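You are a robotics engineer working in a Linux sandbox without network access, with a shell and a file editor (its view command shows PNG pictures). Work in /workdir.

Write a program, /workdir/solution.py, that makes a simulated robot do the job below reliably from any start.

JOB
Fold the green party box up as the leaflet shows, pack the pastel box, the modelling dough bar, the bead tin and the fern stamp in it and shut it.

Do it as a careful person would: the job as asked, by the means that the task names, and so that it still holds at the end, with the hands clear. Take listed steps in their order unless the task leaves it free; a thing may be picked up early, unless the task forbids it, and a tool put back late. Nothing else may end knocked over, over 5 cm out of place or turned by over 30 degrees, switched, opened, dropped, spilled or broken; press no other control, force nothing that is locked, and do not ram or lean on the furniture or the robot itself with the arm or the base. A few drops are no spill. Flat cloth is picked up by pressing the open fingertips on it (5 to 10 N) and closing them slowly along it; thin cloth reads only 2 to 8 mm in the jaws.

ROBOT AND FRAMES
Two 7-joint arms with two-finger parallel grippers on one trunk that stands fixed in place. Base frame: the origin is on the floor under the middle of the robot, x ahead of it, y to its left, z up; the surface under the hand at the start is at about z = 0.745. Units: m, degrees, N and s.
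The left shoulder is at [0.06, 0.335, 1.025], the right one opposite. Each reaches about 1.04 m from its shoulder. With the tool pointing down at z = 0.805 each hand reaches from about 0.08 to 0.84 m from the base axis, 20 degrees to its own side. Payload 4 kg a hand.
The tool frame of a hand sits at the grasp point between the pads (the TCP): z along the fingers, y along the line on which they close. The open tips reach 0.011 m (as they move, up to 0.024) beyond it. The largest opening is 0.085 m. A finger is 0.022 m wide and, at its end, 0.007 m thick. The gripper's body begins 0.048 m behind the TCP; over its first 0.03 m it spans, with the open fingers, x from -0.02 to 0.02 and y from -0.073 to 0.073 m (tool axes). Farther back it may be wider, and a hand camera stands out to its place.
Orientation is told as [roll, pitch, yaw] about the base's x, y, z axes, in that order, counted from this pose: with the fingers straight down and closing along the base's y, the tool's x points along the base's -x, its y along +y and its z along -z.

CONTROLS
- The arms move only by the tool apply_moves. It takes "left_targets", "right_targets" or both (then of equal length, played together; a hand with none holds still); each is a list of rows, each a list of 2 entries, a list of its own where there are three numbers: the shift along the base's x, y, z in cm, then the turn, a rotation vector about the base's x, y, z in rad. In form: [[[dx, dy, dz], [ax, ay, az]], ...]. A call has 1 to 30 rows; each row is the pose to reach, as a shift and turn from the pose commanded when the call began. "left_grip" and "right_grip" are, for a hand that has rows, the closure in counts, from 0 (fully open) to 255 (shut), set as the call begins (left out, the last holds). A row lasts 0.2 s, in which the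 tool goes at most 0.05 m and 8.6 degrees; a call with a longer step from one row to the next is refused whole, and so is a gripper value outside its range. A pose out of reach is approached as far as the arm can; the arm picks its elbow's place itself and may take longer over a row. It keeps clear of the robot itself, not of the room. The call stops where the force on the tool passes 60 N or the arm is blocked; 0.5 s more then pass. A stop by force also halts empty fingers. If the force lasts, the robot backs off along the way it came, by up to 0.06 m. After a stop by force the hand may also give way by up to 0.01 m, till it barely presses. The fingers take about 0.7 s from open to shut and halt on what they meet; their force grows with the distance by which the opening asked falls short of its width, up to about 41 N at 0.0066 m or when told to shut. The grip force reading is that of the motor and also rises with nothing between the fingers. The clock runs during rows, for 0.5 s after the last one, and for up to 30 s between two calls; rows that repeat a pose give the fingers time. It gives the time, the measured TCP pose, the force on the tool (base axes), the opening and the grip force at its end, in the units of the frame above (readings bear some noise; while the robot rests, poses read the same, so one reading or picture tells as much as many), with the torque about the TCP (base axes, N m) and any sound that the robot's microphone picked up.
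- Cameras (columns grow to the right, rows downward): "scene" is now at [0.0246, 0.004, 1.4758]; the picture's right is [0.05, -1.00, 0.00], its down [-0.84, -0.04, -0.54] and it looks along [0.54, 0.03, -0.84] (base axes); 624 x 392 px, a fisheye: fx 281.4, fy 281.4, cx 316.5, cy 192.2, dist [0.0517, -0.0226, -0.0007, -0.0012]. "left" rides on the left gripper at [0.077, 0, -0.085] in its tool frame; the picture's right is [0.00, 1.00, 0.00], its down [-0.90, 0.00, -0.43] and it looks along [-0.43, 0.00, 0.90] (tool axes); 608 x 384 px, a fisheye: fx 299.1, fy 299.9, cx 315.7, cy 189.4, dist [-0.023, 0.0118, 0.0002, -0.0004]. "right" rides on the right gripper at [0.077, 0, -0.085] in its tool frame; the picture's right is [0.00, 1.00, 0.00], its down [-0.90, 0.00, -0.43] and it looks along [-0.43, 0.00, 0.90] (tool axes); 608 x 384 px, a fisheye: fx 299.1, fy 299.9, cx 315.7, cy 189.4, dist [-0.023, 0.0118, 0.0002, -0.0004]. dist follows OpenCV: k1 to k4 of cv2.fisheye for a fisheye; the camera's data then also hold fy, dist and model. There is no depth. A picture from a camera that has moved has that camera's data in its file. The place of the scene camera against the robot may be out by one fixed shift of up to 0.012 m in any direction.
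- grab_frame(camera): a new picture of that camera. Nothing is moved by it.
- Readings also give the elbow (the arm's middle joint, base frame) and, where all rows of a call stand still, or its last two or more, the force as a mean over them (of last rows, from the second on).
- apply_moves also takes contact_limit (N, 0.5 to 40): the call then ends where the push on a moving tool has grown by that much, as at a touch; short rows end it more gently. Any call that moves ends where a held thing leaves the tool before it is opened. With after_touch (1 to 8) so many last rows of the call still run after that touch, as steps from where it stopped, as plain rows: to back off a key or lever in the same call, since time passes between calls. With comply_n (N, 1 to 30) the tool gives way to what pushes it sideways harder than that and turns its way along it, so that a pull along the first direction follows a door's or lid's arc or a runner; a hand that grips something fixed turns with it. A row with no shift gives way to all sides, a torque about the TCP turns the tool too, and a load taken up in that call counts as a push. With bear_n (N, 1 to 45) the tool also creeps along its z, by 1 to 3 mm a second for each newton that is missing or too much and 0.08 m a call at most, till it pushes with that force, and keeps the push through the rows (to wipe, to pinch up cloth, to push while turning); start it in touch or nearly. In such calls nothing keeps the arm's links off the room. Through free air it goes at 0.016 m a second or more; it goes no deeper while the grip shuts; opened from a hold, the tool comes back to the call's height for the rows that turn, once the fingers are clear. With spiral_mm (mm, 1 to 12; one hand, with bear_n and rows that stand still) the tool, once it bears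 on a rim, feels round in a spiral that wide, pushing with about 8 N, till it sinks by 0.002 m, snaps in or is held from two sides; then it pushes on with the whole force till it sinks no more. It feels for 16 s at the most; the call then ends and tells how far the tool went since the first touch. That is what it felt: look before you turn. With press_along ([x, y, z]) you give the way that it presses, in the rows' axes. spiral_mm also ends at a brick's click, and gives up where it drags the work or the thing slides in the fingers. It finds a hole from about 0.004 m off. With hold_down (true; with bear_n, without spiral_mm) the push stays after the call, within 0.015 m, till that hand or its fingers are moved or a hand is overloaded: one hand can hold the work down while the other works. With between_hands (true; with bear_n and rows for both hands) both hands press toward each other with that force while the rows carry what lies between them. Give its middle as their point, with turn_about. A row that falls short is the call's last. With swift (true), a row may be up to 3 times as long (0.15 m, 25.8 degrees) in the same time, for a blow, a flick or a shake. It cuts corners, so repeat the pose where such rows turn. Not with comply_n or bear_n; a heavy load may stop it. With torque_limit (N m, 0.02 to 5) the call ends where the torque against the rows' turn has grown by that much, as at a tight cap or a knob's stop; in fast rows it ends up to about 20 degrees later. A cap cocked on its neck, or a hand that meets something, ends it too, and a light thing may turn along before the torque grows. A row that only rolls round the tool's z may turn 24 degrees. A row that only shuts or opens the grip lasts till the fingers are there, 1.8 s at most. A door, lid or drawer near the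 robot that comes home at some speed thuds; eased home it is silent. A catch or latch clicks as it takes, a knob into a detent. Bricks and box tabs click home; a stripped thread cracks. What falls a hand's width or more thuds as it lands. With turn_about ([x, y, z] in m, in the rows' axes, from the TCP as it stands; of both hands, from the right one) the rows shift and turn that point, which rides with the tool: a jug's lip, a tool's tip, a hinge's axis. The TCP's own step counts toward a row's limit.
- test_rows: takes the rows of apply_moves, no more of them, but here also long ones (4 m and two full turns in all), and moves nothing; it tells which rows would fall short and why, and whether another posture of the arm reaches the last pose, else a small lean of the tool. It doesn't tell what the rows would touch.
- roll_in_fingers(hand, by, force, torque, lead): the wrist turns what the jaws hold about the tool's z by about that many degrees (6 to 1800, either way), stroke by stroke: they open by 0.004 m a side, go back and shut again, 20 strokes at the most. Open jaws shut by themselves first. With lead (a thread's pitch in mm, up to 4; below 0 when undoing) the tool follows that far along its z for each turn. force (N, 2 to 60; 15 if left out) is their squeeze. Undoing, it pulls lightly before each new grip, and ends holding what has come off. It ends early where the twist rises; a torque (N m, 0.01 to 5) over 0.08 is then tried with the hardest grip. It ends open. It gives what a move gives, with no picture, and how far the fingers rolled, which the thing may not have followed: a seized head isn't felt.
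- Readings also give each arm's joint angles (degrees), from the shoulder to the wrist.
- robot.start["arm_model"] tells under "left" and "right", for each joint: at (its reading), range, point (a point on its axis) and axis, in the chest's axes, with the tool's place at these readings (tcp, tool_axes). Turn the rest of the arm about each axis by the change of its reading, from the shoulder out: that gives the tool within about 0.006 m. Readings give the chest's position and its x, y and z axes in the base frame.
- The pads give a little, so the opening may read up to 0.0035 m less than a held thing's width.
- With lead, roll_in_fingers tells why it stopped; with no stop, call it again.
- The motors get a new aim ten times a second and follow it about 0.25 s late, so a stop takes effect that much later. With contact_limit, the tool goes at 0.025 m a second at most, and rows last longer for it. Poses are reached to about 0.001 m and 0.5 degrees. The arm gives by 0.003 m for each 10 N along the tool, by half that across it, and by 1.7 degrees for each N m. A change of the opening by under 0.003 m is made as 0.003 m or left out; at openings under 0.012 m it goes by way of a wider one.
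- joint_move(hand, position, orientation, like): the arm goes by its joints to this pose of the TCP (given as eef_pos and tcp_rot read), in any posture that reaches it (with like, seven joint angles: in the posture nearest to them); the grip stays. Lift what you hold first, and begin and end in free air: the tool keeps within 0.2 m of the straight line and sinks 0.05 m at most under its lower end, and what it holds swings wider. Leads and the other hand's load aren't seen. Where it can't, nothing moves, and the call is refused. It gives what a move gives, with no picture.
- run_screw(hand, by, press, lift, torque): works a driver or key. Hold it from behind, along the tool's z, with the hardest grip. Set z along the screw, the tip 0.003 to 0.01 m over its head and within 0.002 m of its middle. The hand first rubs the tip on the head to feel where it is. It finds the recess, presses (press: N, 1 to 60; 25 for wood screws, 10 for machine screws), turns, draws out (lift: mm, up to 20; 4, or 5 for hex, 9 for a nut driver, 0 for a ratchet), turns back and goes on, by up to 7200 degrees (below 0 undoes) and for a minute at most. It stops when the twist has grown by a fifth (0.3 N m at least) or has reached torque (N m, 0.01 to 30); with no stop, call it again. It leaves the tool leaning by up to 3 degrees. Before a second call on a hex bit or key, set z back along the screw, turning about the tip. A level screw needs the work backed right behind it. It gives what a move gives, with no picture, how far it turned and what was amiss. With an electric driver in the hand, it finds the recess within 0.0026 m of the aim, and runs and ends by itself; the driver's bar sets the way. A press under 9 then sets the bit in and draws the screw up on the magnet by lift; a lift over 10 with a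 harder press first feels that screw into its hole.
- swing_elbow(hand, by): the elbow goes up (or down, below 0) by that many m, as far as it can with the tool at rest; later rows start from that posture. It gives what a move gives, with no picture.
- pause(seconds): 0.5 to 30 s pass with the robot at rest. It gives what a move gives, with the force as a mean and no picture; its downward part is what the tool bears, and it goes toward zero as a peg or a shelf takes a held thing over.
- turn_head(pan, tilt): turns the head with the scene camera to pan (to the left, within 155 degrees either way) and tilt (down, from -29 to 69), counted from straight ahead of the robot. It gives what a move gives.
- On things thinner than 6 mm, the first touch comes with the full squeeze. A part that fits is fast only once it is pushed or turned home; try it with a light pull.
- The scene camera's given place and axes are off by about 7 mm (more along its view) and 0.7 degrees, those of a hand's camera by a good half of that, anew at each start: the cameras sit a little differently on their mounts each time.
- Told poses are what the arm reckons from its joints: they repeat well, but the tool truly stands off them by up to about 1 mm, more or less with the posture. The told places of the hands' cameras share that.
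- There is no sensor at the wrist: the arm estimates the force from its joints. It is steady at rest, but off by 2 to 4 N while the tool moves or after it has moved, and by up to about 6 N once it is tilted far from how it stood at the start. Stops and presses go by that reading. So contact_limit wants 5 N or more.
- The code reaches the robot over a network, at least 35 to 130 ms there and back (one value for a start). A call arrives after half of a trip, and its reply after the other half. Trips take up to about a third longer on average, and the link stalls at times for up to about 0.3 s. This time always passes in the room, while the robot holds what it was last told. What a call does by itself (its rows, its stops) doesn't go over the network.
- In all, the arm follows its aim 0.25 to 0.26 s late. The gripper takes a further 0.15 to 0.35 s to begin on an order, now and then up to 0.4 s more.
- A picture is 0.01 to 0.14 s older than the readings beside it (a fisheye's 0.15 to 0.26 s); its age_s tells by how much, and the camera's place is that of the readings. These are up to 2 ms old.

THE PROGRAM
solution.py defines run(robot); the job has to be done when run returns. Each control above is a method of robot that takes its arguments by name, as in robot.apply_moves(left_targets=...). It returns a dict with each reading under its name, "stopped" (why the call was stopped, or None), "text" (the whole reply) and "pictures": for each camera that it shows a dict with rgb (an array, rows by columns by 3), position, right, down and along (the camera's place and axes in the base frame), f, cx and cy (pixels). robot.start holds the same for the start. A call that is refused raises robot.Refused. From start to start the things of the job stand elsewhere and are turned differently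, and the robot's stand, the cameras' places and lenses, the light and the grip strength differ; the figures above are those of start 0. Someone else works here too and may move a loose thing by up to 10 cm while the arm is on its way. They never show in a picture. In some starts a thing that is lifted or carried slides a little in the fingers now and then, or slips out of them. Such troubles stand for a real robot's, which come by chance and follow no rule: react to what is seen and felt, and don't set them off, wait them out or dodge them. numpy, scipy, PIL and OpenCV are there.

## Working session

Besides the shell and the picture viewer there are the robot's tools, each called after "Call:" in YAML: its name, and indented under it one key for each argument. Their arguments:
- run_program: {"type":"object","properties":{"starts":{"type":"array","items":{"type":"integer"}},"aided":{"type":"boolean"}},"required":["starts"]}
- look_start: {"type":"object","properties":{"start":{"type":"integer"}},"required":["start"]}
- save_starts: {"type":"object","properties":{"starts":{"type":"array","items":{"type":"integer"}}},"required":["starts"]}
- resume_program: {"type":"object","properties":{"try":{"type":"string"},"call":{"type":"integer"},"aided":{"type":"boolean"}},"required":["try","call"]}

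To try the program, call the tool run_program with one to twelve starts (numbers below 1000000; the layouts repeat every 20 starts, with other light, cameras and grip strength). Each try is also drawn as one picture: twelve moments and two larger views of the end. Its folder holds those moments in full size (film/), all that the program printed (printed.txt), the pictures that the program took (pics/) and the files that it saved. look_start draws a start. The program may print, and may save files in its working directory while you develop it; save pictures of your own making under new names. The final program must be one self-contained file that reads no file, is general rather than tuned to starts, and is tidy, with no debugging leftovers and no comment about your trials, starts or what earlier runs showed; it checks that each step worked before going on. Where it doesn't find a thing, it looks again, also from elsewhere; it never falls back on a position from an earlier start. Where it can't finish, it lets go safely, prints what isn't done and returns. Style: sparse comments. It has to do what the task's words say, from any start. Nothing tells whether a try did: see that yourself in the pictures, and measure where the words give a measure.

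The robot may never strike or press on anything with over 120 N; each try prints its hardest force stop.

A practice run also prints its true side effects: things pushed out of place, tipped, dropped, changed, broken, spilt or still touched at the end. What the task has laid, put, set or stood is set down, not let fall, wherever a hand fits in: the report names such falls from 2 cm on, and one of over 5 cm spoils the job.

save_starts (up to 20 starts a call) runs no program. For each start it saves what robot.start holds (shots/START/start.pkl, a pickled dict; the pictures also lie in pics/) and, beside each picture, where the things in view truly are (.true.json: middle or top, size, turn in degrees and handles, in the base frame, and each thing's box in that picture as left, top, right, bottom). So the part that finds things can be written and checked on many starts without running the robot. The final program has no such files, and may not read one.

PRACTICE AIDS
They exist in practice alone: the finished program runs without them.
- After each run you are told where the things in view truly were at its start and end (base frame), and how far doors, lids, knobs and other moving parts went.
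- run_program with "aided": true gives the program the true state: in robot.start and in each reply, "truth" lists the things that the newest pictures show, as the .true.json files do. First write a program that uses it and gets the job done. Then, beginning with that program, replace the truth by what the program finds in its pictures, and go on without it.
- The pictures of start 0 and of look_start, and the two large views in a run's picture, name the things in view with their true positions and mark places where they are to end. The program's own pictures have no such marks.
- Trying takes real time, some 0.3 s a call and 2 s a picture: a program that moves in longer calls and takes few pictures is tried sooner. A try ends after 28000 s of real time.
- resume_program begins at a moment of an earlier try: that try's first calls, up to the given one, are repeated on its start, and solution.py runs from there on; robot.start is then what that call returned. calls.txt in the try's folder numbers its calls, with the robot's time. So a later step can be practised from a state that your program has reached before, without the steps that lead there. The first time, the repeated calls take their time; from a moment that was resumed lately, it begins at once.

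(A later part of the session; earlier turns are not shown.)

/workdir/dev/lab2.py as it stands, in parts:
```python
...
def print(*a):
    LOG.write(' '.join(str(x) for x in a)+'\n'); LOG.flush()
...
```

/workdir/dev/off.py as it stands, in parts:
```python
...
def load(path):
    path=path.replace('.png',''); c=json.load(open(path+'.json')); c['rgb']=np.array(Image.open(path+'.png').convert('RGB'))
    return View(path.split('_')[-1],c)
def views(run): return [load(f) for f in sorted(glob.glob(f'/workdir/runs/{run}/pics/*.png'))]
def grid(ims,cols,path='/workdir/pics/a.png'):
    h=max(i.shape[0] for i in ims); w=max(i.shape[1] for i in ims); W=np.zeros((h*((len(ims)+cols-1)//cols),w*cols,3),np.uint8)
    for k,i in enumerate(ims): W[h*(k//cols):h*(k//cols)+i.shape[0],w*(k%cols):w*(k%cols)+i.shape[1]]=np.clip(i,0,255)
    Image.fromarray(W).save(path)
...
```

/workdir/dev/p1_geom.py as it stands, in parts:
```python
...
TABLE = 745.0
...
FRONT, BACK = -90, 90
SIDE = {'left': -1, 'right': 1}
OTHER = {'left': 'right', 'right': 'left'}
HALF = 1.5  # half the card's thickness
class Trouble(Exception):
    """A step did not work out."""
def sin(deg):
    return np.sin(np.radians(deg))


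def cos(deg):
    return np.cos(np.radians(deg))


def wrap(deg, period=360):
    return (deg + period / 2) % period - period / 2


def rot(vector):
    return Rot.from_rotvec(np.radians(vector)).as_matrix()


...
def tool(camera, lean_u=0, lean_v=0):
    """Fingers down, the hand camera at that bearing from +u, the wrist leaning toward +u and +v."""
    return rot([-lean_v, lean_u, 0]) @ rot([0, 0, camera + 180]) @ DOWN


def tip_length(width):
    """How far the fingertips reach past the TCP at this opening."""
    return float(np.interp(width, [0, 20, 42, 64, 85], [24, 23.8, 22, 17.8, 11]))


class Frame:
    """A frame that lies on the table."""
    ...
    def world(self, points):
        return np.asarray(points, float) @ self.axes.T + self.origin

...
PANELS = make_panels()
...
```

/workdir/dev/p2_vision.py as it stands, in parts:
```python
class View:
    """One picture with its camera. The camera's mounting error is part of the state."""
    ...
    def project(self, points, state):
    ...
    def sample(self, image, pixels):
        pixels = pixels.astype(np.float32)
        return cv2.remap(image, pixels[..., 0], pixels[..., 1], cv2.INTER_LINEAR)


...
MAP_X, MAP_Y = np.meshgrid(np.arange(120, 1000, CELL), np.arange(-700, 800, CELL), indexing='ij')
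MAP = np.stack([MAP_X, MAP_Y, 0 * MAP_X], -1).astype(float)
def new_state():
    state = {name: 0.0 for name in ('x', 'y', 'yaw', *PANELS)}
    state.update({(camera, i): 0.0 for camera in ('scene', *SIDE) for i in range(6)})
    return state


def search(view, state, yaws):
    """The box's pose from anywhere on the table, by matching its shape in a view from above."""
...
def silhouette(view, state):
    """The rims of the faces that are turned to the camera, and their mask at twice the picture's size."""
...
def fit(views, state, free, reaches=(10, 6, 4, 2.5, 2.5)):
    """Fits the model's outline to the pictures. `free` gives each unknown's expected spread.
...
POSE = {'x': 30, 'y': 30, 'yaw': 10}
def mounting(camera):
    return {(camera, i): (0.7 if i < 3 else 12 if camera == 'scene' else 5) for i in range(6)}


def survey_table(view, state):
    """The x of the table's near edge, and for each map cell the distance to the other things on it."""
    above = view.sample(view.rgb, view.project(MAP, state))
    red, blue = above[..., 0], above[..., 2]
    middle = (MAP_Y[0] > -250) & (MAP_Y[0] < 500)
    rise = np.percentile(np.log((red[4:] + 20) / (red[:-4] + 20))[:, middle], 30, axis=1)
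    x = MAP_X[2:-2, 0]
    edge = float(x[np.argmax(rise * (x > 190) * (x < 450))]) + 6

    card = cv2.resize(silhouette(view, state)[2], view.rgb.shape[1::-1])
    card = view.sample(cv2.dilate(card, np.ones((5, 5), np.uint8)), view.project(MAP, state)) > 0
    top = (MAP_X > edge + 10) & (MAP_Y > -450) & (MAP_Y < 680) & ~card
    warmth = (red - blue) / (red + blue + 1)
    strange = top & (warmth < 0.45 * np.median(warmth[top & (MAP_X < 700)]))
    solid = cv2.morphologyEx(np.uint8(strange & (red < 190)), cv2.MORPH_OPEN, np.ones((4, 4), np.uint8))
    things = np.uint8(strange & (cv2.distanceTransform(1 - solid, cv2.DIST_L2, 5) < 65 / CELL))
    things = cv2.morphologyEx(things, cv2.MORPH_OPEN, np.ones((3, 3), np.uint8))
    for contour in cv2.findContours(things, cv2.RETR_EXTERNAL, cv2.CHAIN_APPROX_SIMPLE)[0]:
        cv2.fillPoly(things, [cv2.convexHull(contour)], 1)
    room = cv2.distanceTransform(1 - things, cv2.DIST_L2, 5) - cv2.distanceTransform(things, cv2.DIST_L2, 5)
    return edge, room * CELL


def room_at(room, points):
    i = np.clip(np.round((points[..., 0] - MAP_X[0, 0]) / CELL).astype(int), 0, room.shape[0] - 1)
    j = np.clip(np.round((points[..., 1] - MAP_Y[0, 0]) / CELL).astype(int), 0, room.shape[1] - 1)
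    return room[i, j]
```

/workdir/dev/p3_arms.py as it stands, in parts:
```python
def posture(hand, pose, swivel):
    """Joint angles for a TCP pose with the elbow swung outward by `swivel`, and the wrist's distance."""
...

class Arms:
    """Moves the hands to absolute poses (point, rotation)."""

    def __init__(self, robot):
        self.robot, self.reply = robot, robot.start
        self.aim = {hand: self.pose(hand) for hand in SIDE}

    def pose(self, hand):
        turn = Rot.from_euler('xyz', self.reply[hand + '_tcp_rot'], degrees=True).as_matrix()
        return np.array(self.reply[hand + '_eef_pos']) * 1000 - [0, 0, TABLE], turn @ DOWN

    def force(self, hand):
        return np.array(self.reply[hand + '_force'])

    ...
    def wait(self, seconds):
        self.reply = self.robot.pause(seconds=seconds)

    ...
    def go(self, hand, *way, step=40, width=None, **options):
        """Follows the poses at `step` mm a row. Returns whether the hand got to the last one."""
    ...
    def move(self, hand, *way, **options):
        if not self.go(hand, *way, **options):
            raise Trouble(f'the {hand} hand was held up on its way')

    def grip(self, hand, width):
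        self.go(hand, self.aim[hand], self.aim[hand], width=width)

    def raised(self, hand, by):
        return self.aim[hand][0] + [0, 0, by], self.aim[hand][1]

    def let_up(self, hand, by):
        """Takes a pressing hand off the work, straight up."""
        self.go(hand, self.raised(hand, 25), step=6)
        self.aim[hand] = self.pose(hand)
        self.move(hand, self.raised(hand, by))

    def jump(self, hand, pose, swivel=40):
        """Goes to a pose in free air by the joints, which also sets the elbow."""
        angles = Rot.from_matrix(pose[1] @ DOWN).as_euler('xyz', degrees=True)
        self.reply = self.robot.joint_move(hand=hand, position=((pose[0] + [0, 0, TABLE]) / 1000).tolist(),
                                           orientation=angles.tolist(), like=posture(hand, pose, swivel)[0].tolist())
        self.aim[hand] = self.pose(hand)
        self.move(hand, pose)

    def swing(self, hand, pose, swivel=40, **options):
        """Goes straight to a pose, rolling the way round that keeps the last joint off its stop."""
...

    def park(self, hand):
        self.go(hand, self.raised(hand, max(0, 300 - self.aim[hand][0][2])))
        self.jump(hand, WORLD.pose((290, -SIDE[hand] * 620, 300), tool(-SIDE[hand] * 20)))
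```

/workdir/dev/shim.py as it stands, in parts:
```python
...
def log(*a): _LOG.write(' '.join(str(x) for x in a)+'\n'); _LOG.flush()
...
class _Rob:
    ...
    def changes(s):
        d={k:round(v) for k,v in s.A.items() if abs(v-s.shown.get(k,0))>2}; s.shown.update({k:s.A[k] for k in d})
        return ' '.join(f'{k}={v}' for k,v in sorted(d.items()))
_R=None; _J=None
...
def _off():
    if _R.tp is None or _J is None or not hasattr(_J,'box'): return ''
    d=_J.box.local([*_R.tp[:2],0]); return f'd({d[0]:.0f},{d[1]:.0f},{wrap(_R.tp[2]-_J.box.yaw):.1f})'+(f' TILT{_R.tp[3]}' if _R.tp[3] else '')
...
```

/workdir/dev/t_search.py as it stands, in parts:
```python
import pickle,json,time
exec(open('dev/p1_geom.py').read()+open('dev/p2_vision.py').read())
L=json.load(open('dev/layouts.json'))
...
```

View /workdir/pics/a.png

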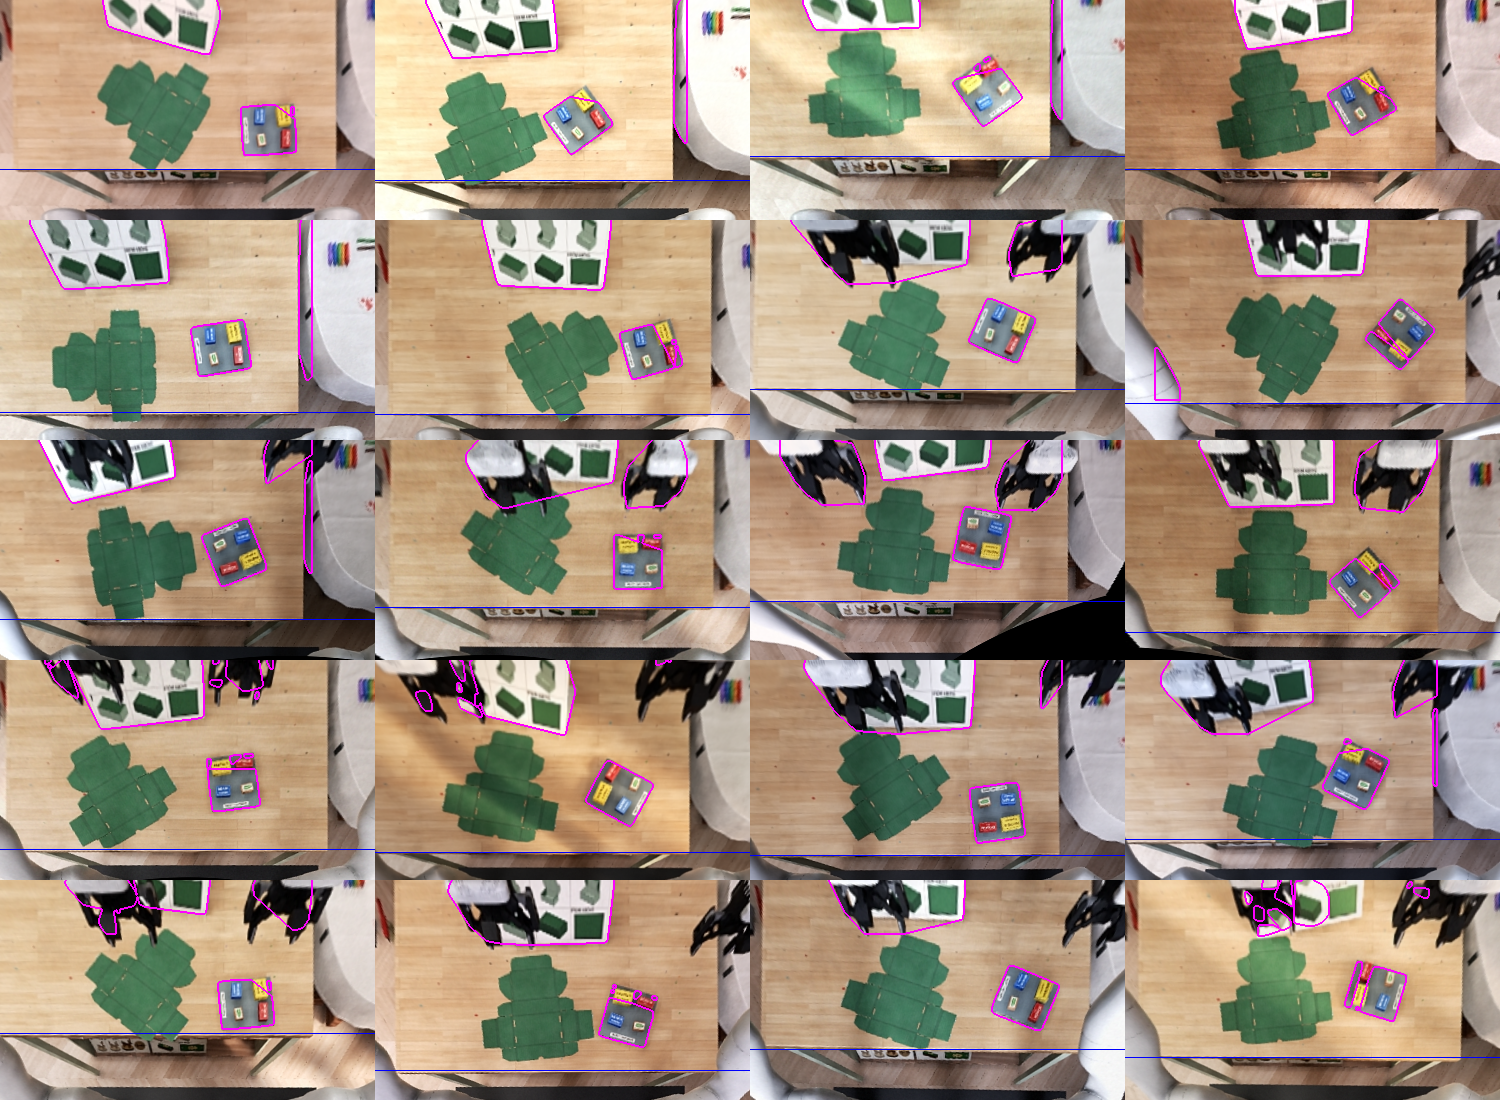

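```bash
cd /workdir && python3 - <<'E'
s=open('dev/p2_vision.py').read()
s=s.replace("""    strange = top & (warmth < 0.45 * np.median(warmth[top & (MAP_X < 700)]))
    solid = cv2.morphologyEx(np.uint8(strange & (red < 190)), cv2.MORPH_OPEN, np.ones((4, 4), np.uint8))
""","""    wood = np.median(warmth[top & (MAP_X < 700)])
    coloured = (warmth > wood + 0.25) | (above[..., 1] > 1.05 * red)
    strange = top & (coloured | (warmth < 0.5 * wood))
    solid = cv2.morphologyEx(np.uint8(strange & (coloured | (red < 190))), cv2.MORPH_OPEN, np.ones((4, 4), np.uint8))
""")
s+='''

def scan(views, state, name, angles):
    """The least and the greatest of these angles of a crease that agree with the pictures."""
    scores = np.zeros(len(angles))
    for view in views:
        evidence = cv2.resize(view.evidence, None, fx=2, fy=2)
        scores += [np.sum(evidence * silhouette(view, {**state, name: angle})[2]) / 4 for angle in angles]
    best = np.array(angles)[scores >= scores.max() - 0.06 * np.ptp(scores) - 12]
    return float(best.min()), float(best.max())
'''
open('dev/p2_vision.py','w').write(s)
E
cat > dev/p4_plan.py <<'E'


def spread_out(points, places):
    """Points of the box frame in the world, for each of many places (x, y, yaw)."""
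    points, places = np.asarray(points, float), np.asarray(places, float)[..., None, :]
    c, s = cos(places[..., 2]), sin(places[..., 2])
    return np.stack([places[..., 0] + c * points[:, 0] - s * points[:, 1],
                     places[..., 1] + s * points[:, 0] + c * points[:, 1], 0 * c + points[:, 2]], -1)


def reach_margin(reaches, places):
    """How far the arms stay from full stretch and from their tightest bend for (hand, fingertip, turn)."""
    wrists = spread_out([np.array(tip) - 333 * turn[:, 2] for _, tip, turn in reaches], places)
    shoulders = [(60, -335 * SIDE[hand], 1025 - TABLE) for hand, _, _ in reaches]
    distance = np.linalg.norm(wrists - shoulders, axis=-1)
    return np.minimum(728 - distance, distance - 248).min(-1)


class Stage:
    """What a part of the job needs around the box: free table, table underneath, and the arms' reach."""

    def __init__(self, ideal, free, supported, reaches):
        self.ideal, self.free, self.supported, self.reaches = np.array(ideal), free, supported, reaches

    def cost(self, places, edge, room):
        margins = (room_at(room, spread_out(self.free, places)).min(-1),
                   spread_out(self.supported, places)[..., 0].min(-1) - edge,
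                   reach_margin(self.reaches, places))
        astray = np.linalg.norm((places - self.ideal) * [1, 1, 3], axis=-1)
        return sum(np.maximum(25 - margin, 0) ** 2 for margin in margins) + astray

    def best_place(self, edge, room):
        places = np.mgrid[330:580:8, 100:400:8, -115:-50:5].reshape(3, -1).T.astype(float)
        return places[self.cost(places, edge, room).argmin()]


BLANK = np.array([(u, v, 0) for u, v in
                  [corner for panel in PANELS.values() for corner in panel[3]]
                  + [(u, 292) for u in (-30, 0, 30)] + [(k * 224, v) for k in (-1, 1) for v in (-30, 0, 30)]])
TRAY = np.array([(k * 100, v, 0) for k in (-1, 1) for v in (-63, -30, 0, 30, 63)])

FOLDING = Stage(
    (450, 200, -87), np.vstack([BLANK, [(55, 312, 0), (245, 0, 0), (-245, 0, 0)]]),
    [(28, -128, 0), (72, -128, 0), (-232, -12, 0), (232, -12, 0)],
    [('left', (55, 285, 150), tool(BACK)), ('left', (55, 70, 205), tool(BACK, 0, 30)),
     ('left', (-95, 20, 15), tool(FRONT, -10, -26)), ('left', (-38, 0, 0), tool(FRONT, -10, -10)),
     ('right', (30, -15, 165), tool(180, 0, -6)), ('right', (94, 0, 90), tool(FRONT))])
PACKING = Stage(
    (430, 170, -90), np.vstack([TRAY, [(135, 63, 0)]]), TRAY,
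    [('right', (-42, -34, 85), tool(FRONT)), ('right', (10, 20, 230), tool(180)),
     ('left', (-35, -62, 30), tool(0, -22))])


def plan_slide(start, goal, outline, grasp, edge, room):
    """Places along a way from start to goal that passes the other things, with `grasp` on the table and in reach."""
    shifts = np.mgrid[-100:101:20, -100:101:20, -0.5:0.6:0.25].reshape(3, -1).T * [1, 1, goal[2] - start[2]]
    via = (start + goal) / 2 + shifts
    t = np.linspace(0, 1, 9)[1:, None, None]
    ways = np.concatenate([start + (via - start) * t, via + (goal - via) * t])
    margins = (room_at(room, spread_out(outline, ways)).min(-1),
               spread_out([grasp[1], (0, 0, 0)], ways)[..., 0].min(-1) - edge - 35,
               reach_margin([grasp], ways))
    costs = sum((np.maximum(20 - margin, 0) ** 2).mean(0) for margin in margins) + 0.2 * np.linalg.norm(shifts, axis=1)
    return costs.min(), ways[:, costs.argmin()]
E
cat > dev/t_plan.py <<'E'
exec(open('dev/off.py').read())
C=pickle.load(open('dev/cal048.pkl','rb')); ims=[]; L=json.load(open('dev/layouts.json'))
for n in range(20):
    if n in C: v=views(f'048_start{n}')[3]; st=C[n]
    else:
        v=View('scene',pickle.load(open(f'shots/{n}/start.pkl','rb'))['pictures']['scene']); st=new_state(); st.update(search(v,st,range(-180,180,4))[1]); st=fit([v],st,POSE)[0]
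        T=L[str(n)]['green party box']; d=v.axes@[T[0][0]*1000-st['x'],T[0][1]*1000-st['y'],0]; st.update(x=T[0][0]*1000,y=T[0][1]*1000); st.update({('scene',3+i):d[i] for i in range(3)}); st=fit([v],st,mounting('scene'))[0]
    e,room=survey_table(v,st); im=v.sample(v.rgb,v.project(MAP,st)); t=time.time()
    im[np.abs(room)<5]=(255,0,255); im[int((e-120)/4)]=(0,0,255)
    g=FOLDING.best_place(e,room); g2=PACKING.best_place(e,room); s0=np.array([st['x'],st['y'],st['yaw']])
    r=[plan_slide(s0,g,BLANK,('left',(k*128,0,0),tool(0)),e,room) for k in(-1,1)]; c,way=min(r,key=lambda x:x[0])
    mg=lambda S,p:np.array([room_at(room,spread_out(S.free,p)).min(),spread_out(S.supported,p)[...,0].min()-e,reach_margin(S.reaches,p)])
    print(n,s0,'->',g,mg(FOLDING,g),'slide',[round(x[0]) for x in r],'clear',round(room_at(room,spread_out(BLANK,way)).min()),'|',g2,mg(PACKING,g2),'%.1fs'%(time.time()-t))
    im=im.astype(np.uint8).copy(); cell=lambda P:np.round((P[:,[1,0]]-[-700,120])/4).astype(np.int32)
    for p in PANELS.values(): cv2.polylines(im,[cell(spread_out([(u,v,0) for u,v in p[3]],g))],True,(0,0,0))
    cv2.polylines(im,[cell(spread_out([(u,v,0) for u,v in PANELS['base'][3]],g2))],True,(255,255,255)); cv2.polylines(im,[cell(way)],False,(255,0,0))
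    ims.append(im[::-1,::-1])
grid(ims,4)
E
python3 dev/t_plan.py
```

```text
0 [ 465.   229.  -112.5] -> [450. 236. -90.] [4.  0.  6.5] slide [39, 43] clear 4 | [426. 172. -90.] [116.7  41.   38. ] 0.2s
1 [525.2 121.3 -30.5] -> [482. 172. -55.] [98.3 17.1 10.2] slide [0, 0] clear 59 | [426. 172. -90.] [205.6  41.   38. ] 0.1s
2 [482.  126.  -29.5] -> [434. 244. -95.] [36.  30.2 23.1] slide [0, 0] clear 28 | [426. 172. -90.] [190.3  93.   38. ] 0.1s
3 [ 486.   320.  -170.5] -> [434. 244. -95.] [50.4 30.2 23.1] slide [0, 0] clear 20 | [426. 172. -90.] [67.1 93.  38. ] 0.1s
4 [411.4 331.8 -67.4] -> [ 450.  276. -110.] [ 4.  27.1  8.7] slide [36, 36] clear 4 | [378. 220. -95.] [23.2 28.5 28.8] 0.1s
5 [571.5 338.1 -86.6] -> [482. 260. -65.] [83.1 -0.9 -4.3] slide [0, 0] clear 20 | [466. 156. -90.] [101.5  29.   25.9] 0.1s
6 [497.3 203.4 -78.8] -> [458. 284. -80.] [28.  14.8  8.3] slide [0, 0] clear 21 | [426. 172. -90.] [102.3  41.   38. ] 0.1s
7 [ 538.   245.  -123.7] -> [450. 324. -70.] [ 14.4  17.3 -12.5] slide [792, 1070] clear -50 | [426. 172. -90.] [192.  41.  38.] 0.1s
8 [525.  240.  -96.9] -> [482. 236. -65.] [ 8.8  3.1 -4.8] slide [23, 22] clear 9 | [458. 164. -90.] [32.  25.  25.2] 0.1s
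9 [412.  221.  -91.2] -> [ 402.  236. -105.] [25.6 37.7 25.4] slide [7, 7] clear 14 | [426. 172. -90.] [ 76. 141.  38.] 0.1s
10 [398.  319.  -58.9] -> [ 410.  220. -105.] [24.  37.7 29. ] slide [0, 0] clear 20 | [426. 172. -90.] [ 61.6 133.   38. ] 0.1s
11 [ 397.  294. -100.] -> [ 394.  244. -110.] [23.2 23.1 37.3] slide [0, 0] clear 30 | [426. 172. -90.] [ 91.9 137.   38. ] 0.1s
12 [412.7 293.7   1.1] -> [ 410.  268. -100.] [26.4 41.4 26.7] slide [84, 0] clear 28 | [426. 188. -90.] [ 28.8 133.   26.4] 0.1s
13 [448.  198.  -55.7] -> [ 394.  172. -110.] [24.  27.1 22.4] slide [63, 31] clear 8 | [426. 172. -90.] [129.6 141.   38. ] 0.1s
14 [ 389.   160.  -104.2] -> [ 442.  212. -115.] [17.6 17.6 15.3] slide [5, 5] clear 17 | [426. 172. -90.] [48. 85. 38.] 0.1s
15 [ 408.7  113.1 -150.8] -> [ 410.  204. -105.] [24.  45.7 25.8] slide [0, 0] clear 24 | [426. 172. -90.] [227.1 141.   38. ] 0.1s
16 [ 521.   260.  -127.7] -> [482. 228. -65.] [22.4 -4.9 -5.1] slide [7, 5] clear 20 | [466. 156. -90.] [88.8 25.  25.9] 0.1s
17 [392.  129.  -84.4] -> [ 402.  228. -105.] [28.  29.7 23.2] slide [0, 0] clear 28 | [426. 172. -90.] [175. 133.  38.] 0.1s
18 [ 466.  207. -108.] -> [458. 116. -60.] [24.  13.6 14.8] slide [1, 1] clear 17 | [426. 172. -90.] [196.  45.  38.] 0.1s
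19 [453.  192.  -84.2] -> [434. 244. -95.] [24.  26.2 23.1] slide [3, 3] clear 16 | [426. 172. -90.] [120.  89.  38.] 0.1s
```

View /workdir/pics/a.png

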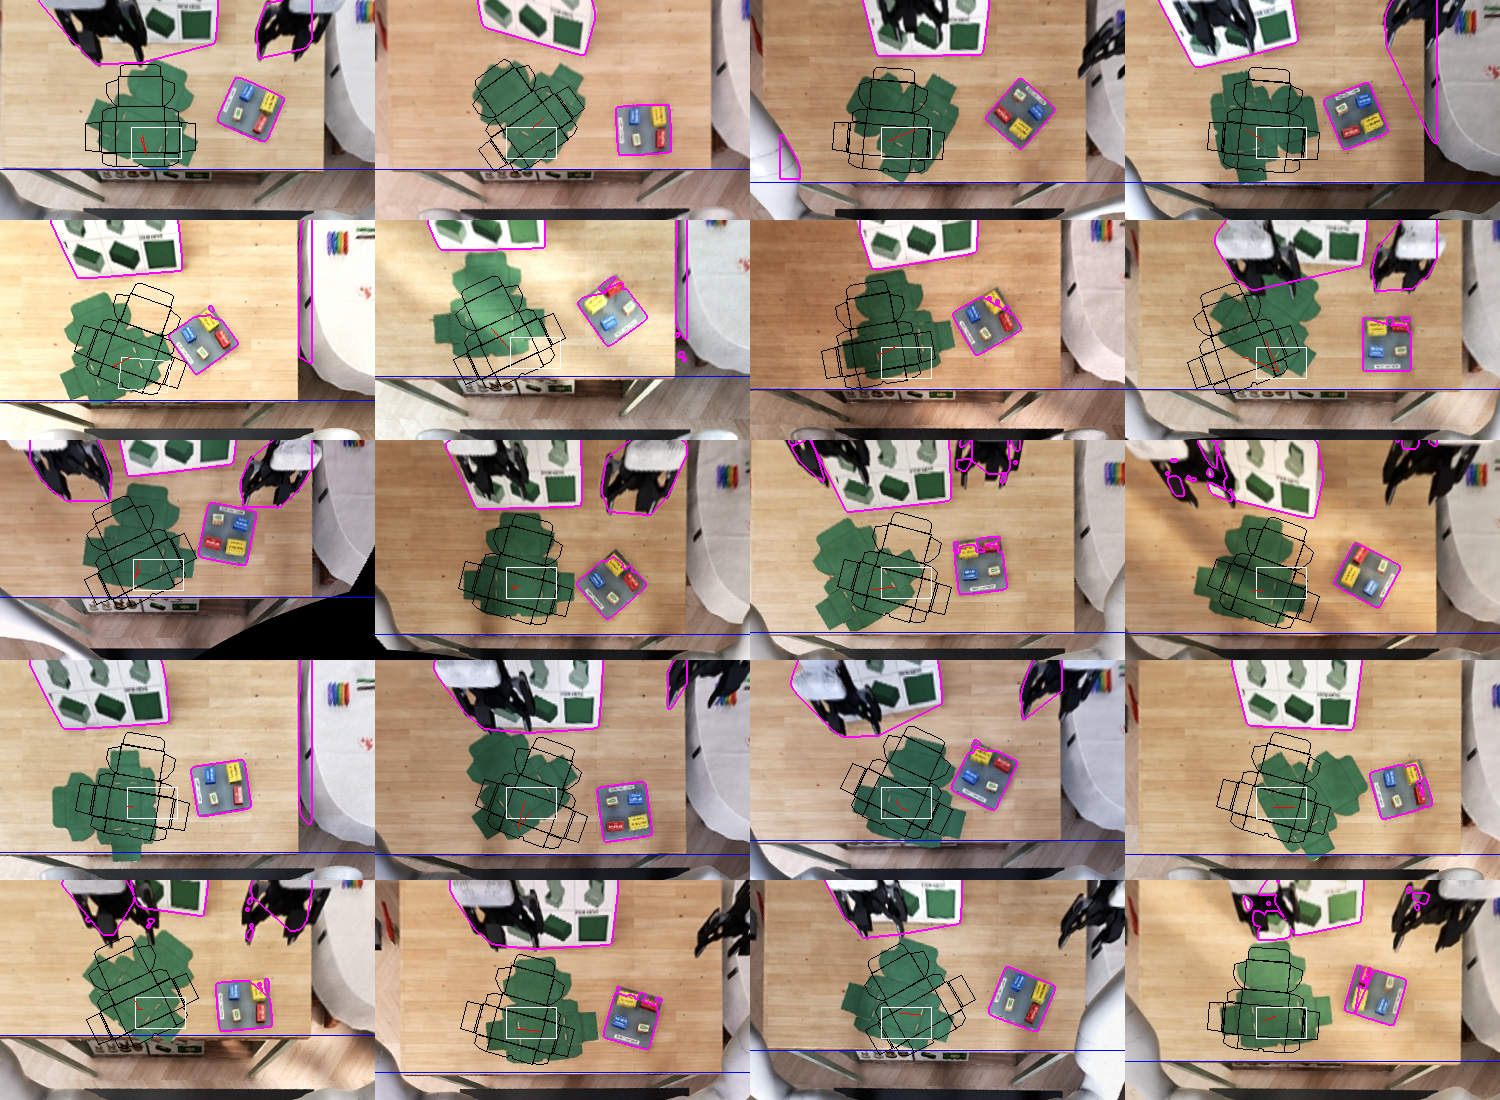

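```bash
cd /workdir && python3 - <<'E'
s=open('dev/p4_plan.py').read()
s=s.replace("('left', (55, 285, 150), tool(BACK))","('left', (55, 295, 50), tool(BACK, 0, -8))")
s=s.replace("np.maximum(25 - margin, 0) ** 2 for margin in margins) + astray","np.maximum(20 - margin, 0) ** 2 for margin in margins) + 2 * astray")
open('dev/p4_plan.py','w').write(s)
s=open('dev/p3_arms.py').read()
s=s.replace('''class Arms:
''','''def within_reach(hand, pose, limit=715):
    """The pose, with the wrist tipped toward the shoulder about the fingertips as far as the reach requires."""
    tip, turn = pose[0] + 24 * pose[1][:, 2], pose[1]
    for _ in range(30):
        if posture(hand, (tip - 24 * turn[:, 2], turn), 0)[1] < limit:
            break
        axis = np.cross(turn[:, 2], tip - [60, -335 * SIDE[hand], 1025 - TABLE])
        turn = rot(axis / np.linalg.norm(axis)) @ turn
    return tip - 24 * turn[:, 2], turn


class Arms:
''')
s=s.replace('''    def park(self, hand):
        self.go(hand, self.raised(hand, max(0, 300 - self.aim[hand][0][2])))
''','''    def set_elbow(self, hand, swivel=40):
        wanted = posture(hand, self.aim[hand], swivel)[0]
        if np.abs(wanted - self.reply[hand + '_joint angles']).max() > 30:
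            self.jump(hand, self.aim[hand], swivel)

    def park(self, hand):
        self.go(hand, within_reach(hand, self.raised(hand, max(0, 280 - self.aim[hand][0][2]))))
''')
open('dev/p3_arms.py','w').write(s)
E
cat > dev/p5_base.py <<'E'


FACE = (-11, 0, 24)  # the tip of the shut fingers' side that is turned away from the camera
FINGERTIPS = np.array([(i * x, j * y, z) for x, y, z in ((11, 6.5, 0), (8, 13, -7), (11, 6.5, -34), (8, 13, -34))
                       for i in (-1, 1) for j in (-1, 1)])


def touching(point, normal, turn, corners=FINGERTIPS):
    """Where the fingertips go so that they just touch the plane through `point` from the side of `normal`."""
    return np.array(point, float) - np.array(normal) * (corners @ turn.T @ normal).min()


def facing(hand, lean, lean_v=0):
    """The hand leaning out to its own side, with the camera toward the box."""
    return tool(180 if hand == 'right' else 0, SIDE[hand] * lean, lean_v)


class Bench:
    """Keeps track of the box, and holds and shifts it."""

    def __init__(self, robot):
        self.robot, self.arms, self.state = robot, Arms(robot), new_state()
        self.edge = self.room = None

    @property
    def box(self):
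        return Frame(self.state['x'], self.state['y'], self.state['yaw'])

    def place(self):
        return np.array([self.state[key] for key in POSE])

    def look(self, *cameras):
        self.arms.wait(0.5)
        return [View(camera, self.robot.grab_frame(camera=camera)['pictures'][camera]) for camera in cameras]

    def locate(self, *hands):
        """Refits the box's pose and creases to fresh pictures, searching the table if it has been moved."""
        views = self.look('scene', *hands)
        free = {**POSE, **{name: 4 if self.state[name] else 0.01 for name in PANELS if name != 'base'}}
        state, share, _ = fit(views, self.state, free)
        if share < 0.7:
            found = search(views[0], self.state, self.state['yaw'] + np.arange(-60, 61, 4))[1]
            again = fit(views, fit(views[:1], {**self.state, **found}, POSE)[0], free)
            if again[1] > share:
                state, share, _ = again
        if share < 0.4:
            raise Trouble('the box does not look as it should')
        self.state = {key: 0.0 if key in free and not self.state[key] else value for key, value in state.items()}
        return views

    def viewpoint(self, hand, point, turn):
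        self.arms.swing(hand, within_reach(hand, self.box.pose(point, turn)), width=85)
        return self.look(hand)

    def find_blank(self):
        for hand in SIDE:
            self.arms.park(hand)
        for pan, tilt in ((6, 58), (20, 52), (-10, 52)):
            self.robot.turn_head(pan=pan, tilt=tilt)
            scene = self.look('scene')
            match, found = search(scene[0], self.state, range(-180, 180, 4))
            if match > 0.6:
                self.state = fit(scene, {**self.state, **found}, POSE)[0]
                return scene
        raise Trouble('the box was not found')

    def calibrate(self, hand, stations):
        """Works out how the hand's camera and the scene camera sit, from views of the flat blank."""
        for _ in range(3):
            scene = self.look('scene')
            views = [view for point, turn in stations for view in self.viewpoint(hand, point, turn)]
            state = fit(views, self.state, POSE, (25, 15, 10, 6))[0]
            state, share, _ = fit(views, state, {**POSE, **mounting(hand)})
            shift = scene[0].axes @ [state['x'] - self.state['x'], state['y'] - self.state['y'], 0]
            state.update({('scene', 3 + i): state['scene', 3 + i] + shift[i] for i in range(3)})
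            state, scene_share, _ = fit(scene, state, mounting('scene'))
            self.arms.park(hand)
            if min(share, scene_share) > 0.85:
                self.state = state
                return
            self.find_blank()
        raise Trouble('the cameras do not agree on where the box lies')

    def calibrate_left(self):
        x, y, _ = self.box.world((0, 55, 0))
        local, yaw = self.box.local, self.state['yaw']
        self.calibrate('left', [(local((x + 60 * cos(a), y + 60 * sin(a), z)), tool(a - yaw))
                                for a, z in ((90, 270), (0, 200), (-100, 240))])

    def calibrate_right(self):
        self.calibrate('right', [((110, 50, 190), tool(0, 5)), ((40, -10, 160), tool(FRONT, 15)),
                                 ((60, 40, 220), tool(180, 22))])

    def aside(self, hand, turn, swivel=40, height=150):
        """Takes the hand to its own side of the box, and turns it there."""
        arms, point = self.arms, (SIDE[hand] * 205, -40, height)
        if arms.aim[hand][0][2] > 290:
            arms.jump(hand, self.box.pose(point[:2] + (height + 60,), turn), swivel)
        else:
            arms.move(hand, self.box.pose(point, self.box.axes.T @ arms.aim[hand][1]))
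        arms.swing(hand, self.box.pose(point, turn), swivel)
        arms.set_elbow(hand, swivel)

    def press(self, hand, point, turn, load, width=85, high=100):
        """Bears on the box with the fingertips till it pushes back with `load` (box frame)."""
        arms, box, part = self.arms, self.box, (0, 0, tip_length(width))
        point, load = np.array(point, float), np.array(load, float)
        arms.move(hand, box.pose((*point[:2], high), turn, part), box.pose(point + [0, 0, 14], turn, part), width=width)
        free = arms.force(hand)
        for i in range(5):
            arms.go(hand, box.pose(point, turn, part), step=4)
            missing = load - (arms.force(hand) - free) @ box.axes
            if missing[2] < 4 and np.linalg.norm(missing[:2]) < 3:
                return
            point -= missing / [2.2, 2.2, 3.2] * (1 if i else np.array([0, 0, 0.6]))
        if missing[2] > load[2] / 2:
            raise Trouble(f'the {hand} hand found nothing to bear on')

    def carry_along(self, way):
        """Drags the box through these places with the left hand."""
        point, turn = self.arms.aim['left']
        point, turn = self.box.local(point), self.box.axes.T @ turn
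        self.arms.go('left', *(Frame(*place).pose(point, turn, (0, 0, 0)) for place in way), step=12)
        self.state.update(zip(POSE, way[-1]))

    def better_place(self, stage, scene):
        """A place for the box that suits the stage, or None if it is as good where it is."""
        self.edge, self.room = survey_table(scene, self.state)
        goal = stage.best_place(self.edge, self.room)
        now, best = stage.cost(np.array([self.place(), goal]), self.edge, self.room)
        goal[2] = self.state['yaw'] + wrap(goal[2] - self.state['yaw'])
        return goal if now > 1.15 * best + 50 else None

    def lay_blank_ready(self):
        for _ in range(4):
            goal = self.better_place(FOLDING, self.locate()[0])
            if goal is None:
                return
            grasps = [('left', (k * 128, 0, 0), tool(0)) for k in (-1, 1)]
            (_, way), (_, point, turn) = min(
                ((plan_slide(self.place(), goal, BLANK, grasp, self.edge, self.room), grasp) for grasp in grasps),
                key=lambda plan: plan[0][0])
            self.arms.jump('left', within_reach('left', self.box.pose(np.add(point, (0, 0, 150)), turn)))
            self.locate('left')
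            self.press('left', point, turn, (0, 0, 12), high=60)
            self.carry_along(way)
            self.arms.let_up('left', 40)
            self.arms.park('left')
E
cat > dev/p6_fold.py <<'E'


PRISING = (0, 2, 4, 7, 10, 14, 18, 22)


class Folding(Bench):
    """Turns the blank into the open tray."""

    def pad(self, camera, hinge, out, lean=6):
        """Poses (distance from the hinge, height) for the pad of the half-open hand that faces the hinge."""
        hinge, out, box = np.array(hinge, float), np.array(out, float), self.box
        turn = tool(camera, *(out * lean))
        part = (0, np.sign(turn[:2, 1] @ out) * 21, tip_length(42))
        return lambda r, z: box.pose((*(hinge + out * r), z), turn, part)

    def bite(self, hand, pad, length, push):
        """Pushes a pad on the cut edge of a flat panel. Returns poses by angle that lift it by friction."""
        arms, origin = self.arms, pad(0, 0)[0]
        out = pad(1, 0)[0] - origin
        arms.move(hand, pad(length + 7, 50), pad(length + 7, 10), width=42)
        arms.go(hand, pad(length + 7, -1), step=4)
        floor, free = (arms.pose(hand)[0] - origin)[2], arms.force(hand)
        arms.go(hand, pad(length + 7, floor - 1.2))
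        r = length - push / 1.8 - 1
        for _ in range(3):
            arms.go(hand, pad(r, floor - 1.2), step=2.5)
            depth, missing = length - r, push - (arms.force(hand) - free) @ out
            if missing < 1.5:
                break
            r -= min(missing / 1.6, 5)
        edge = (arms.pose(hand)[0] - origin) @ out
        depth += edge - length
        return lambda t: pad((edge - depth) * cos(t), floor - 0.5 + (edge - depth / 2) * sin(t))

    def crease_back(self):
        """Breaks the back wall's crease first, as the lid's would give way before it."""
        arms, turn = self.arms, tool(BACK, 0, 12)
        arms.jump('left', self.box.pose((-30, 90, 170), turn))
        arms.jump('right', self.box.pose((30, -125, 130), tool(180)))
        for push in (10, 14, 18):
            self.locate('right')
            self.press('left', (-30, 90, 0), turn, (0, 3, 35))
            self.locate('right')
            pad = self.pad(180, (30, 61.5), (0, -1))
            arc = self.bite('right', pad, 181, push)
            arms.go('right', *map(arc, (0, 1, 2, 3.5, 5, 7, 9, 12, 15, 18, 22, *range(26, 67, 5))), step=16)
            arms.wait(2)
            arms.go('right', *map(arc, range(60, 14, -5)), pad(195, 45), pad(200, 130), step=20)
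            arms.let_up('left', 110)
            self.state['back'] = np.mean(scan(self.look('scene', 'right'), self.state, 'back', range(0, 41, 2)))
            if self.state['back'] > 10:
                return
        raise Trouble('the back wall could not be creased')

    def raise_front(self):
        arms, hand = self.arms, 'right'
        self.locate(hand)
        self.press('left', (-15, 14, 0), tool(BACK, 0, 8), (0, 6, 42), high=140)
        for push in (19, 22, 25):
            self.locate(hand)
            pad = self.pad(180, (25, -61.5), (0, -1), lean=8)
            arc = self.bite(hand, pad, 58, push)
            arms.go(hand, *map(arc, (*PRISING, 27, 32, 38, 44, 50, 56)), step=12)
            arms.go(hand, *map(arc, (48, 40, 32)), pad(68, 25), pad(75, 70), step=12)
            self.state['front'] = np.mean(scan(self.look('scene', hand), self.state, 'front', range(0, 51, 2)))
            if self.state['front'] > 12:
                break
        else:
            raise Trouble('the front wall could not be lifted')
        self.locate(hand)
        box, turn = self.box, tool(FRONT, 15, -20)
        at = lambda v, z: box.pose((72, v, z), turn, FACE)
        arc = lambda t, r: at(-61.5 - r * cos(t) - HALF * sin(t), r * sin(t) + HALF)
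        arms.move(hand, at(-135, 70), width=0)
        arms.move(hand, at(-127, 9), step=20)
        arms.move(hand, at(-114, 9), at(-108, 13), at(-101, 22), *(arc(t, 46) for t in (50, 60, 75, 90)),
                  *(arc(t, 47) for t in (100, 112, 123, 135)), step=6)
        # Folded card springs back, so each crease is bent well past square and held there.
        arms.go(hand, *(arc(t, 49) for t in (140, 145, 151, 156)), step=4)
        arms.wait(12)
        arms.move(hand, *(arc(t, 46) for t in (140, 120, 105, 90, 75)), at(-100, 50), at(-110, 130), step=10)
        self.state.update({'front': 91, 'left front ear': -20, 'right front ear': -20})

    def hold_side_panel(self, hand):
        k = SIDE[hand]
        turn = tool(90 - k * 60, k * 10)
        self.aside(hand, turn)
        self.press(hand, (k * 190, 0, 0), turn, (0, 0, 38), high=130)

    def raise_back(self):
        arms, hand, length = self.arms, 'left', 230.3
        self.hold_side_panel('right')
        arms.let_up(hand, 130)
        self.locate('right')
        box, start = self.box, self.state['back']
        at = lambda v, z, lean=0, part=FACE: within_reach(hand, box.pose((55, v, z), tool(BACK, 0, lean), part), 722)
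        arc = lambda t, r, lean: at(61.5 + r * cos(t) + HALF * sin(t), r * sin(t) + HALF, lean)
        edge = lambda t: at(61.5 + (length - np.interp(t - start, [5, 20], [3, 1])) * cos(t), length * sin(t),
                            max(0, t - 45) * 0.7, (-11, 0, 24 - min(length * sin(t), 25)))
        behind, z = 67.5 + length * cos(start - 6), length * sin(start)
        arms.move(hand, at(120, 170), at(behind, z + 45), at(behind, max(1, z - 35)), width=0)
        arms.move(hand, *map(edge, np.linspace(start - 3, 88, 18)), arc(88, 200, 30), arc(88, 72, 30), step=18)
        arms.move(hand, *(arc(t, 72, max(10, 118 - t)) for t in range(93, 136, 7)),
                  *(arc(t, 72, np.clip(118 - t, 10, 30)) for t in (120, 105, 90, 76)), arc(72, 48, 30), step=9)
        arms.move(hand, *(arc(t, 48, np.clip(118 - t, 5, 30)) for t in range(81, 136, 9)), step=7)
        arms.go(hand, *(arc(t, 50, 5) for t in (140, 145, 151, 156)), step=4)
        arms.wait(12)
        arms.move(hand, *(arc(t, 48, max(5, 120 - t)) for t in range(145, 84, -10)), at(125, 110, 20), step=12)
        arms.move(hand, box.pose((-60, 150, 130), tool(BACK, 0, 10)), box.pose((-205, 130, 150), tool(BACK)))
        self.state.update({'back': 90, 'lid': 1, 'left back ear': -25, 'right back ear': -25})

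    def fold_ear(self, hand, end, furthest):
        """Sweeps an ear inward with the shut fingers; `end` is 1 at the back and -1 at the front."""
        k, box = SIDE[hand], self.box

        def at(t, r=48, up=0):
            if end > 0:
                camera, lean_u, lean_v = (np.interp(t, [-40, 0, 55, 90, 120, 165], values) for values in (
                    [15, 15, 10, 10, 10, 10], [36, 36, 36, 30, 20, 12], [0, 0, -5, -11, -17, -26]))
            else:
                camera, lean_u = 10, np.interp(t, [-40, 60], [0, 8])
                lean_v = np.interp(t, [-40, 0, 60, 130, 165], [2, -3, -6, -6, -1])
            turn, normal = tool(FRONT - k * camera, k * lean_u, lean_v), np.array([k * sin(t), end * cos(t), 0])
            point = np.array([k * (95 + r * cos(t)), end * (61.5 - r * sin(t)), 14.5 - 1.5 * end + up])
            return box.pose(touching(point + normal * HALF, normal, turn), turn)

        way = [(0, 105, 90), (0, 105, 3), (-22, 95), (-38, 62), (-38,)] if end > 0 else [(-45, 50, 90), (-45, 50)]
        self.arms.move(hand, *(at(*stop) for stop in way), width=0, step=30)
        self.arms.move(hand, *map(at, range(-30, 131, 10)), step=10)
        self.arms.go(hand, *map(at, np.linspace(140, furthest, 4)), step=6)
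        self.arms.move(hand, *map(at, np.linspace(furthest, 75, 7)), at(68, 62, 5), at(68, 75, 80), step=15)
        self.state[f"{hand} {'back' if end > 0 else 'front'} ear"] = 85

    def fold_ears(self, hand):
        self.aside(hand, tool(FRONT - SIDE[hand] * 15, SIDE[hand] * 15))
        self.locate(hand)
        self.fold_ear(hand, 1, 166)
        self.fold_ear(hand, -1, 162)

    def square_walls(self):
        """Folding the ears spreads the front and back walls a little; this pushes them upright again."""
        arms, hand, box = self.arms, 'right', self.box
        front = lambda v, z: box.pose((70, v, z), tool(FRONT, 5))
        back = lambda u, v: box.pose((u, v, 135), tool(FRONT - 20, 33))
        arms.move(hand, front(-102, 100), front(-102, 42), step=30)
        arms.move(hand, front(-72.5, 42), step=5)
        arms.move(hand, front(-95, 45), front(-95, 100), back(170, 0), back(170, 125), back(125, 125), step=30)
        arms.move(hand, back(125, 70), step=10)
        arms.move(hand, back(125, 100), back(175, 100), back(190, 0), step=30)

    def hold_base(self, hand):
        k = SIDE[hand]
        turn = tool(FRONT, k * 10, -10)
        self.aside(hand, turn)
        self.press(hand, (k * 38, 0, 0), turn, (0, 0, 30), width=0)

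    def roll_side(self, hand):
        """Raises a side wall and rolls its top and inner wall over the ears, down into the slots."""
        arms, k = self.arms, SIDE[hand]
        self.aside(hand, tool(FRONT, k * 6))
        arms.move(hand, self.box.pose((k * 200, 0, 120), tool(FRONT, k * 6)), width=42)
        for push in (10, 13, 16):
            self.locate(hand)
            pad = self.pad(FRONT, (k * 161, 0), (k, 0))
            arc = self.bite(hand, pad, 60, push)
            arms.go(hand, *map(arc, (*PRISING, 27, 32, 38, 45, 52)), step=12)
            arms.go(hand, *map(arc, (46, 40, 34, 28)), pad(68, 27), pad(68, 6), step=15)
            if np.mean(scan(self.look(hand), self.state, hand + ' inner', range(0, 51, 2))) > 10:
                break
            arms.move(hand, pad(68, 120))
        else:
            raise Trouble(f'the {hand} side could not be lifted')
        radius = lambda t: np.interp(t, [3, 24], [117, 112])
        arc = lambda t: pad(radius(t) * cos(t) + HALF * sin(t) - 62.7, radius(t) * sin(t))
        arms.go(hand, *map(arc, range(3, 86, 4)), step=12)
        arms.go(hand, *map(arc, range(78, 40, -6)), step=15)
        box = self.box

        def finger(u, z, lean, width, which):
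            turn = tool(FRONT, k * lean)
            return box.pose((k * u, 0, z), turn, (0, np.sign(turn[0, 1]) * k * which * width / 2, tip_length(width)))

        inner = lambda u, z, lean=35: finger(u, z, lean, 25, -1)
        arms.move(hand, finger(190, 125, 6, 42, 1), inner(215, 120, 10), step=20)
        arms.move(hand, inner(222, 110, 20), inner(222, 60, 25), width=25, step=20)
        arms.go(hand, inner(200, 60, 30), inner(170, 78), inner(140, 88), inner(117, 85), inner(102, 82), step=8)
        for u, z in ((92, 79), (84, 73), (80, 65), (79, 58)):
            arms.go(hand, inner(u, z), step=8)
        for z, width, lean in ((40, 25, 30), (35, 30, 20), (27, 34, 10), (20, 34, 3), (20, 26, 1), (20, 19, 0),
                               (20, 13, 0)):
            arms.go(hand, finger(100.3, z, lean, width, 1), width=width, step=4)
        arms.grip(hand, 0)
        arms.grip(hand, 30)
        arms.move(hand, arms.raised(hand, 70), step=15)
        self.state.update({f'{hand} {part}': 90 for part in ('wall', 'top', 'inner', 'front ear', 'back ear')})

        top = lambda z: box.pose((k * 94, 0, z), tool(FRONT))
        arms.move(hand, top(85), width=0)
        arms.move(hand, top(67))
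        free = arms.force(hand)[2]
        for z in range(60, 46, -2):
            arms.go(hand, top(z), step=3)
            if arms.force(hand)[2] - free > 17:
                break
        arms.let_up(hand, 20)

    def fold_tray(self):
        self.crease_back()
        self.raise_front()
        self.raise_back()
        self.fold_ears('left')
        self.hold_side_panel('left')
        self.arms.let_up('right', 110)
        self.fold_ears('right')
        self.square_walls()
        for hand in SIDE:
            self.hold_base(OTHER[hand])
            if hand == 'left':
                self.arms.let_up(hand, 110)
            self.roll_side(hand)
            self.arms.let_up(OTHER[hand], 90)
            self.aside(OTHER[hand], tool(FRONT))
E
cat > dev/p9_run.py <<'E'


class Job(Folding):
    def work(self):
        self.find_blank()
        self.calibrate_left()
        self.lay_blank_ready()
        self.calibrate_right()
        self.fold_tray()


def run(robot):
    Job(robot).work()
E
cat >> dev/shim.py <<'E'
_init0=Bench.__init__
def _init(s,r):
    global _J
    _init0(s,r); _J=s
Bench.__init__=_init
_fit0=fit; _last=[None]
def fit(views,state,free,*a):
    r=_fit0(views,state,free,*a); _last[0]=r
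    if any(isinstance(k,tuple) for k in free): log('  cal',[v.camera for v in views],'%.2f'%r[1],np.array([r[0][k] for k in free]),_R.tp)
    return r
_loc0=Bench.locate
def _locate(s,*h):
    try: return _loc0(s,*h)
    finally:
        r=_last[0]; _STATES[_R.n]=dict(s.state); pickle.dump(_STATES,open('states.pkl','wb'))
        log(_R.n,'LOCATE',*h,'%.2f'%r[1],s.place(),_off(),'sd',np.array([r[2][k] for k in POSE]),' '.join(f"{''.join(w[0] for w in k.split()) if ' ' in k else k}={s.state[k]:.0f}" for k in PANELS if s.state[k]),'|',_R.changes())
_STATES={}
Bench.locate=_locate
_scan0=scan
def scan(v,st,name,ang):
    r=_scan0(v,st,name,ang); log('  scan',name,r,_R.changes()); return r
_bp0=Bench.better_place
def _bp(s,stage,scene):
    g=_bp0(s,stage,scene); p=s.place() if g is None else g
    log('  plan',s.place(),'->',g,'edge',s.edge,'margins',np.array([room_at(s.room,spread_out(stage.free,p)).min(),spread_out(stage.supported,p)[...,0].min()-s.edge,reach_margin(stage.reaches,p)])); return g
Bench.better_place=_bp
E
./B
```

```text
974 solution.py
```

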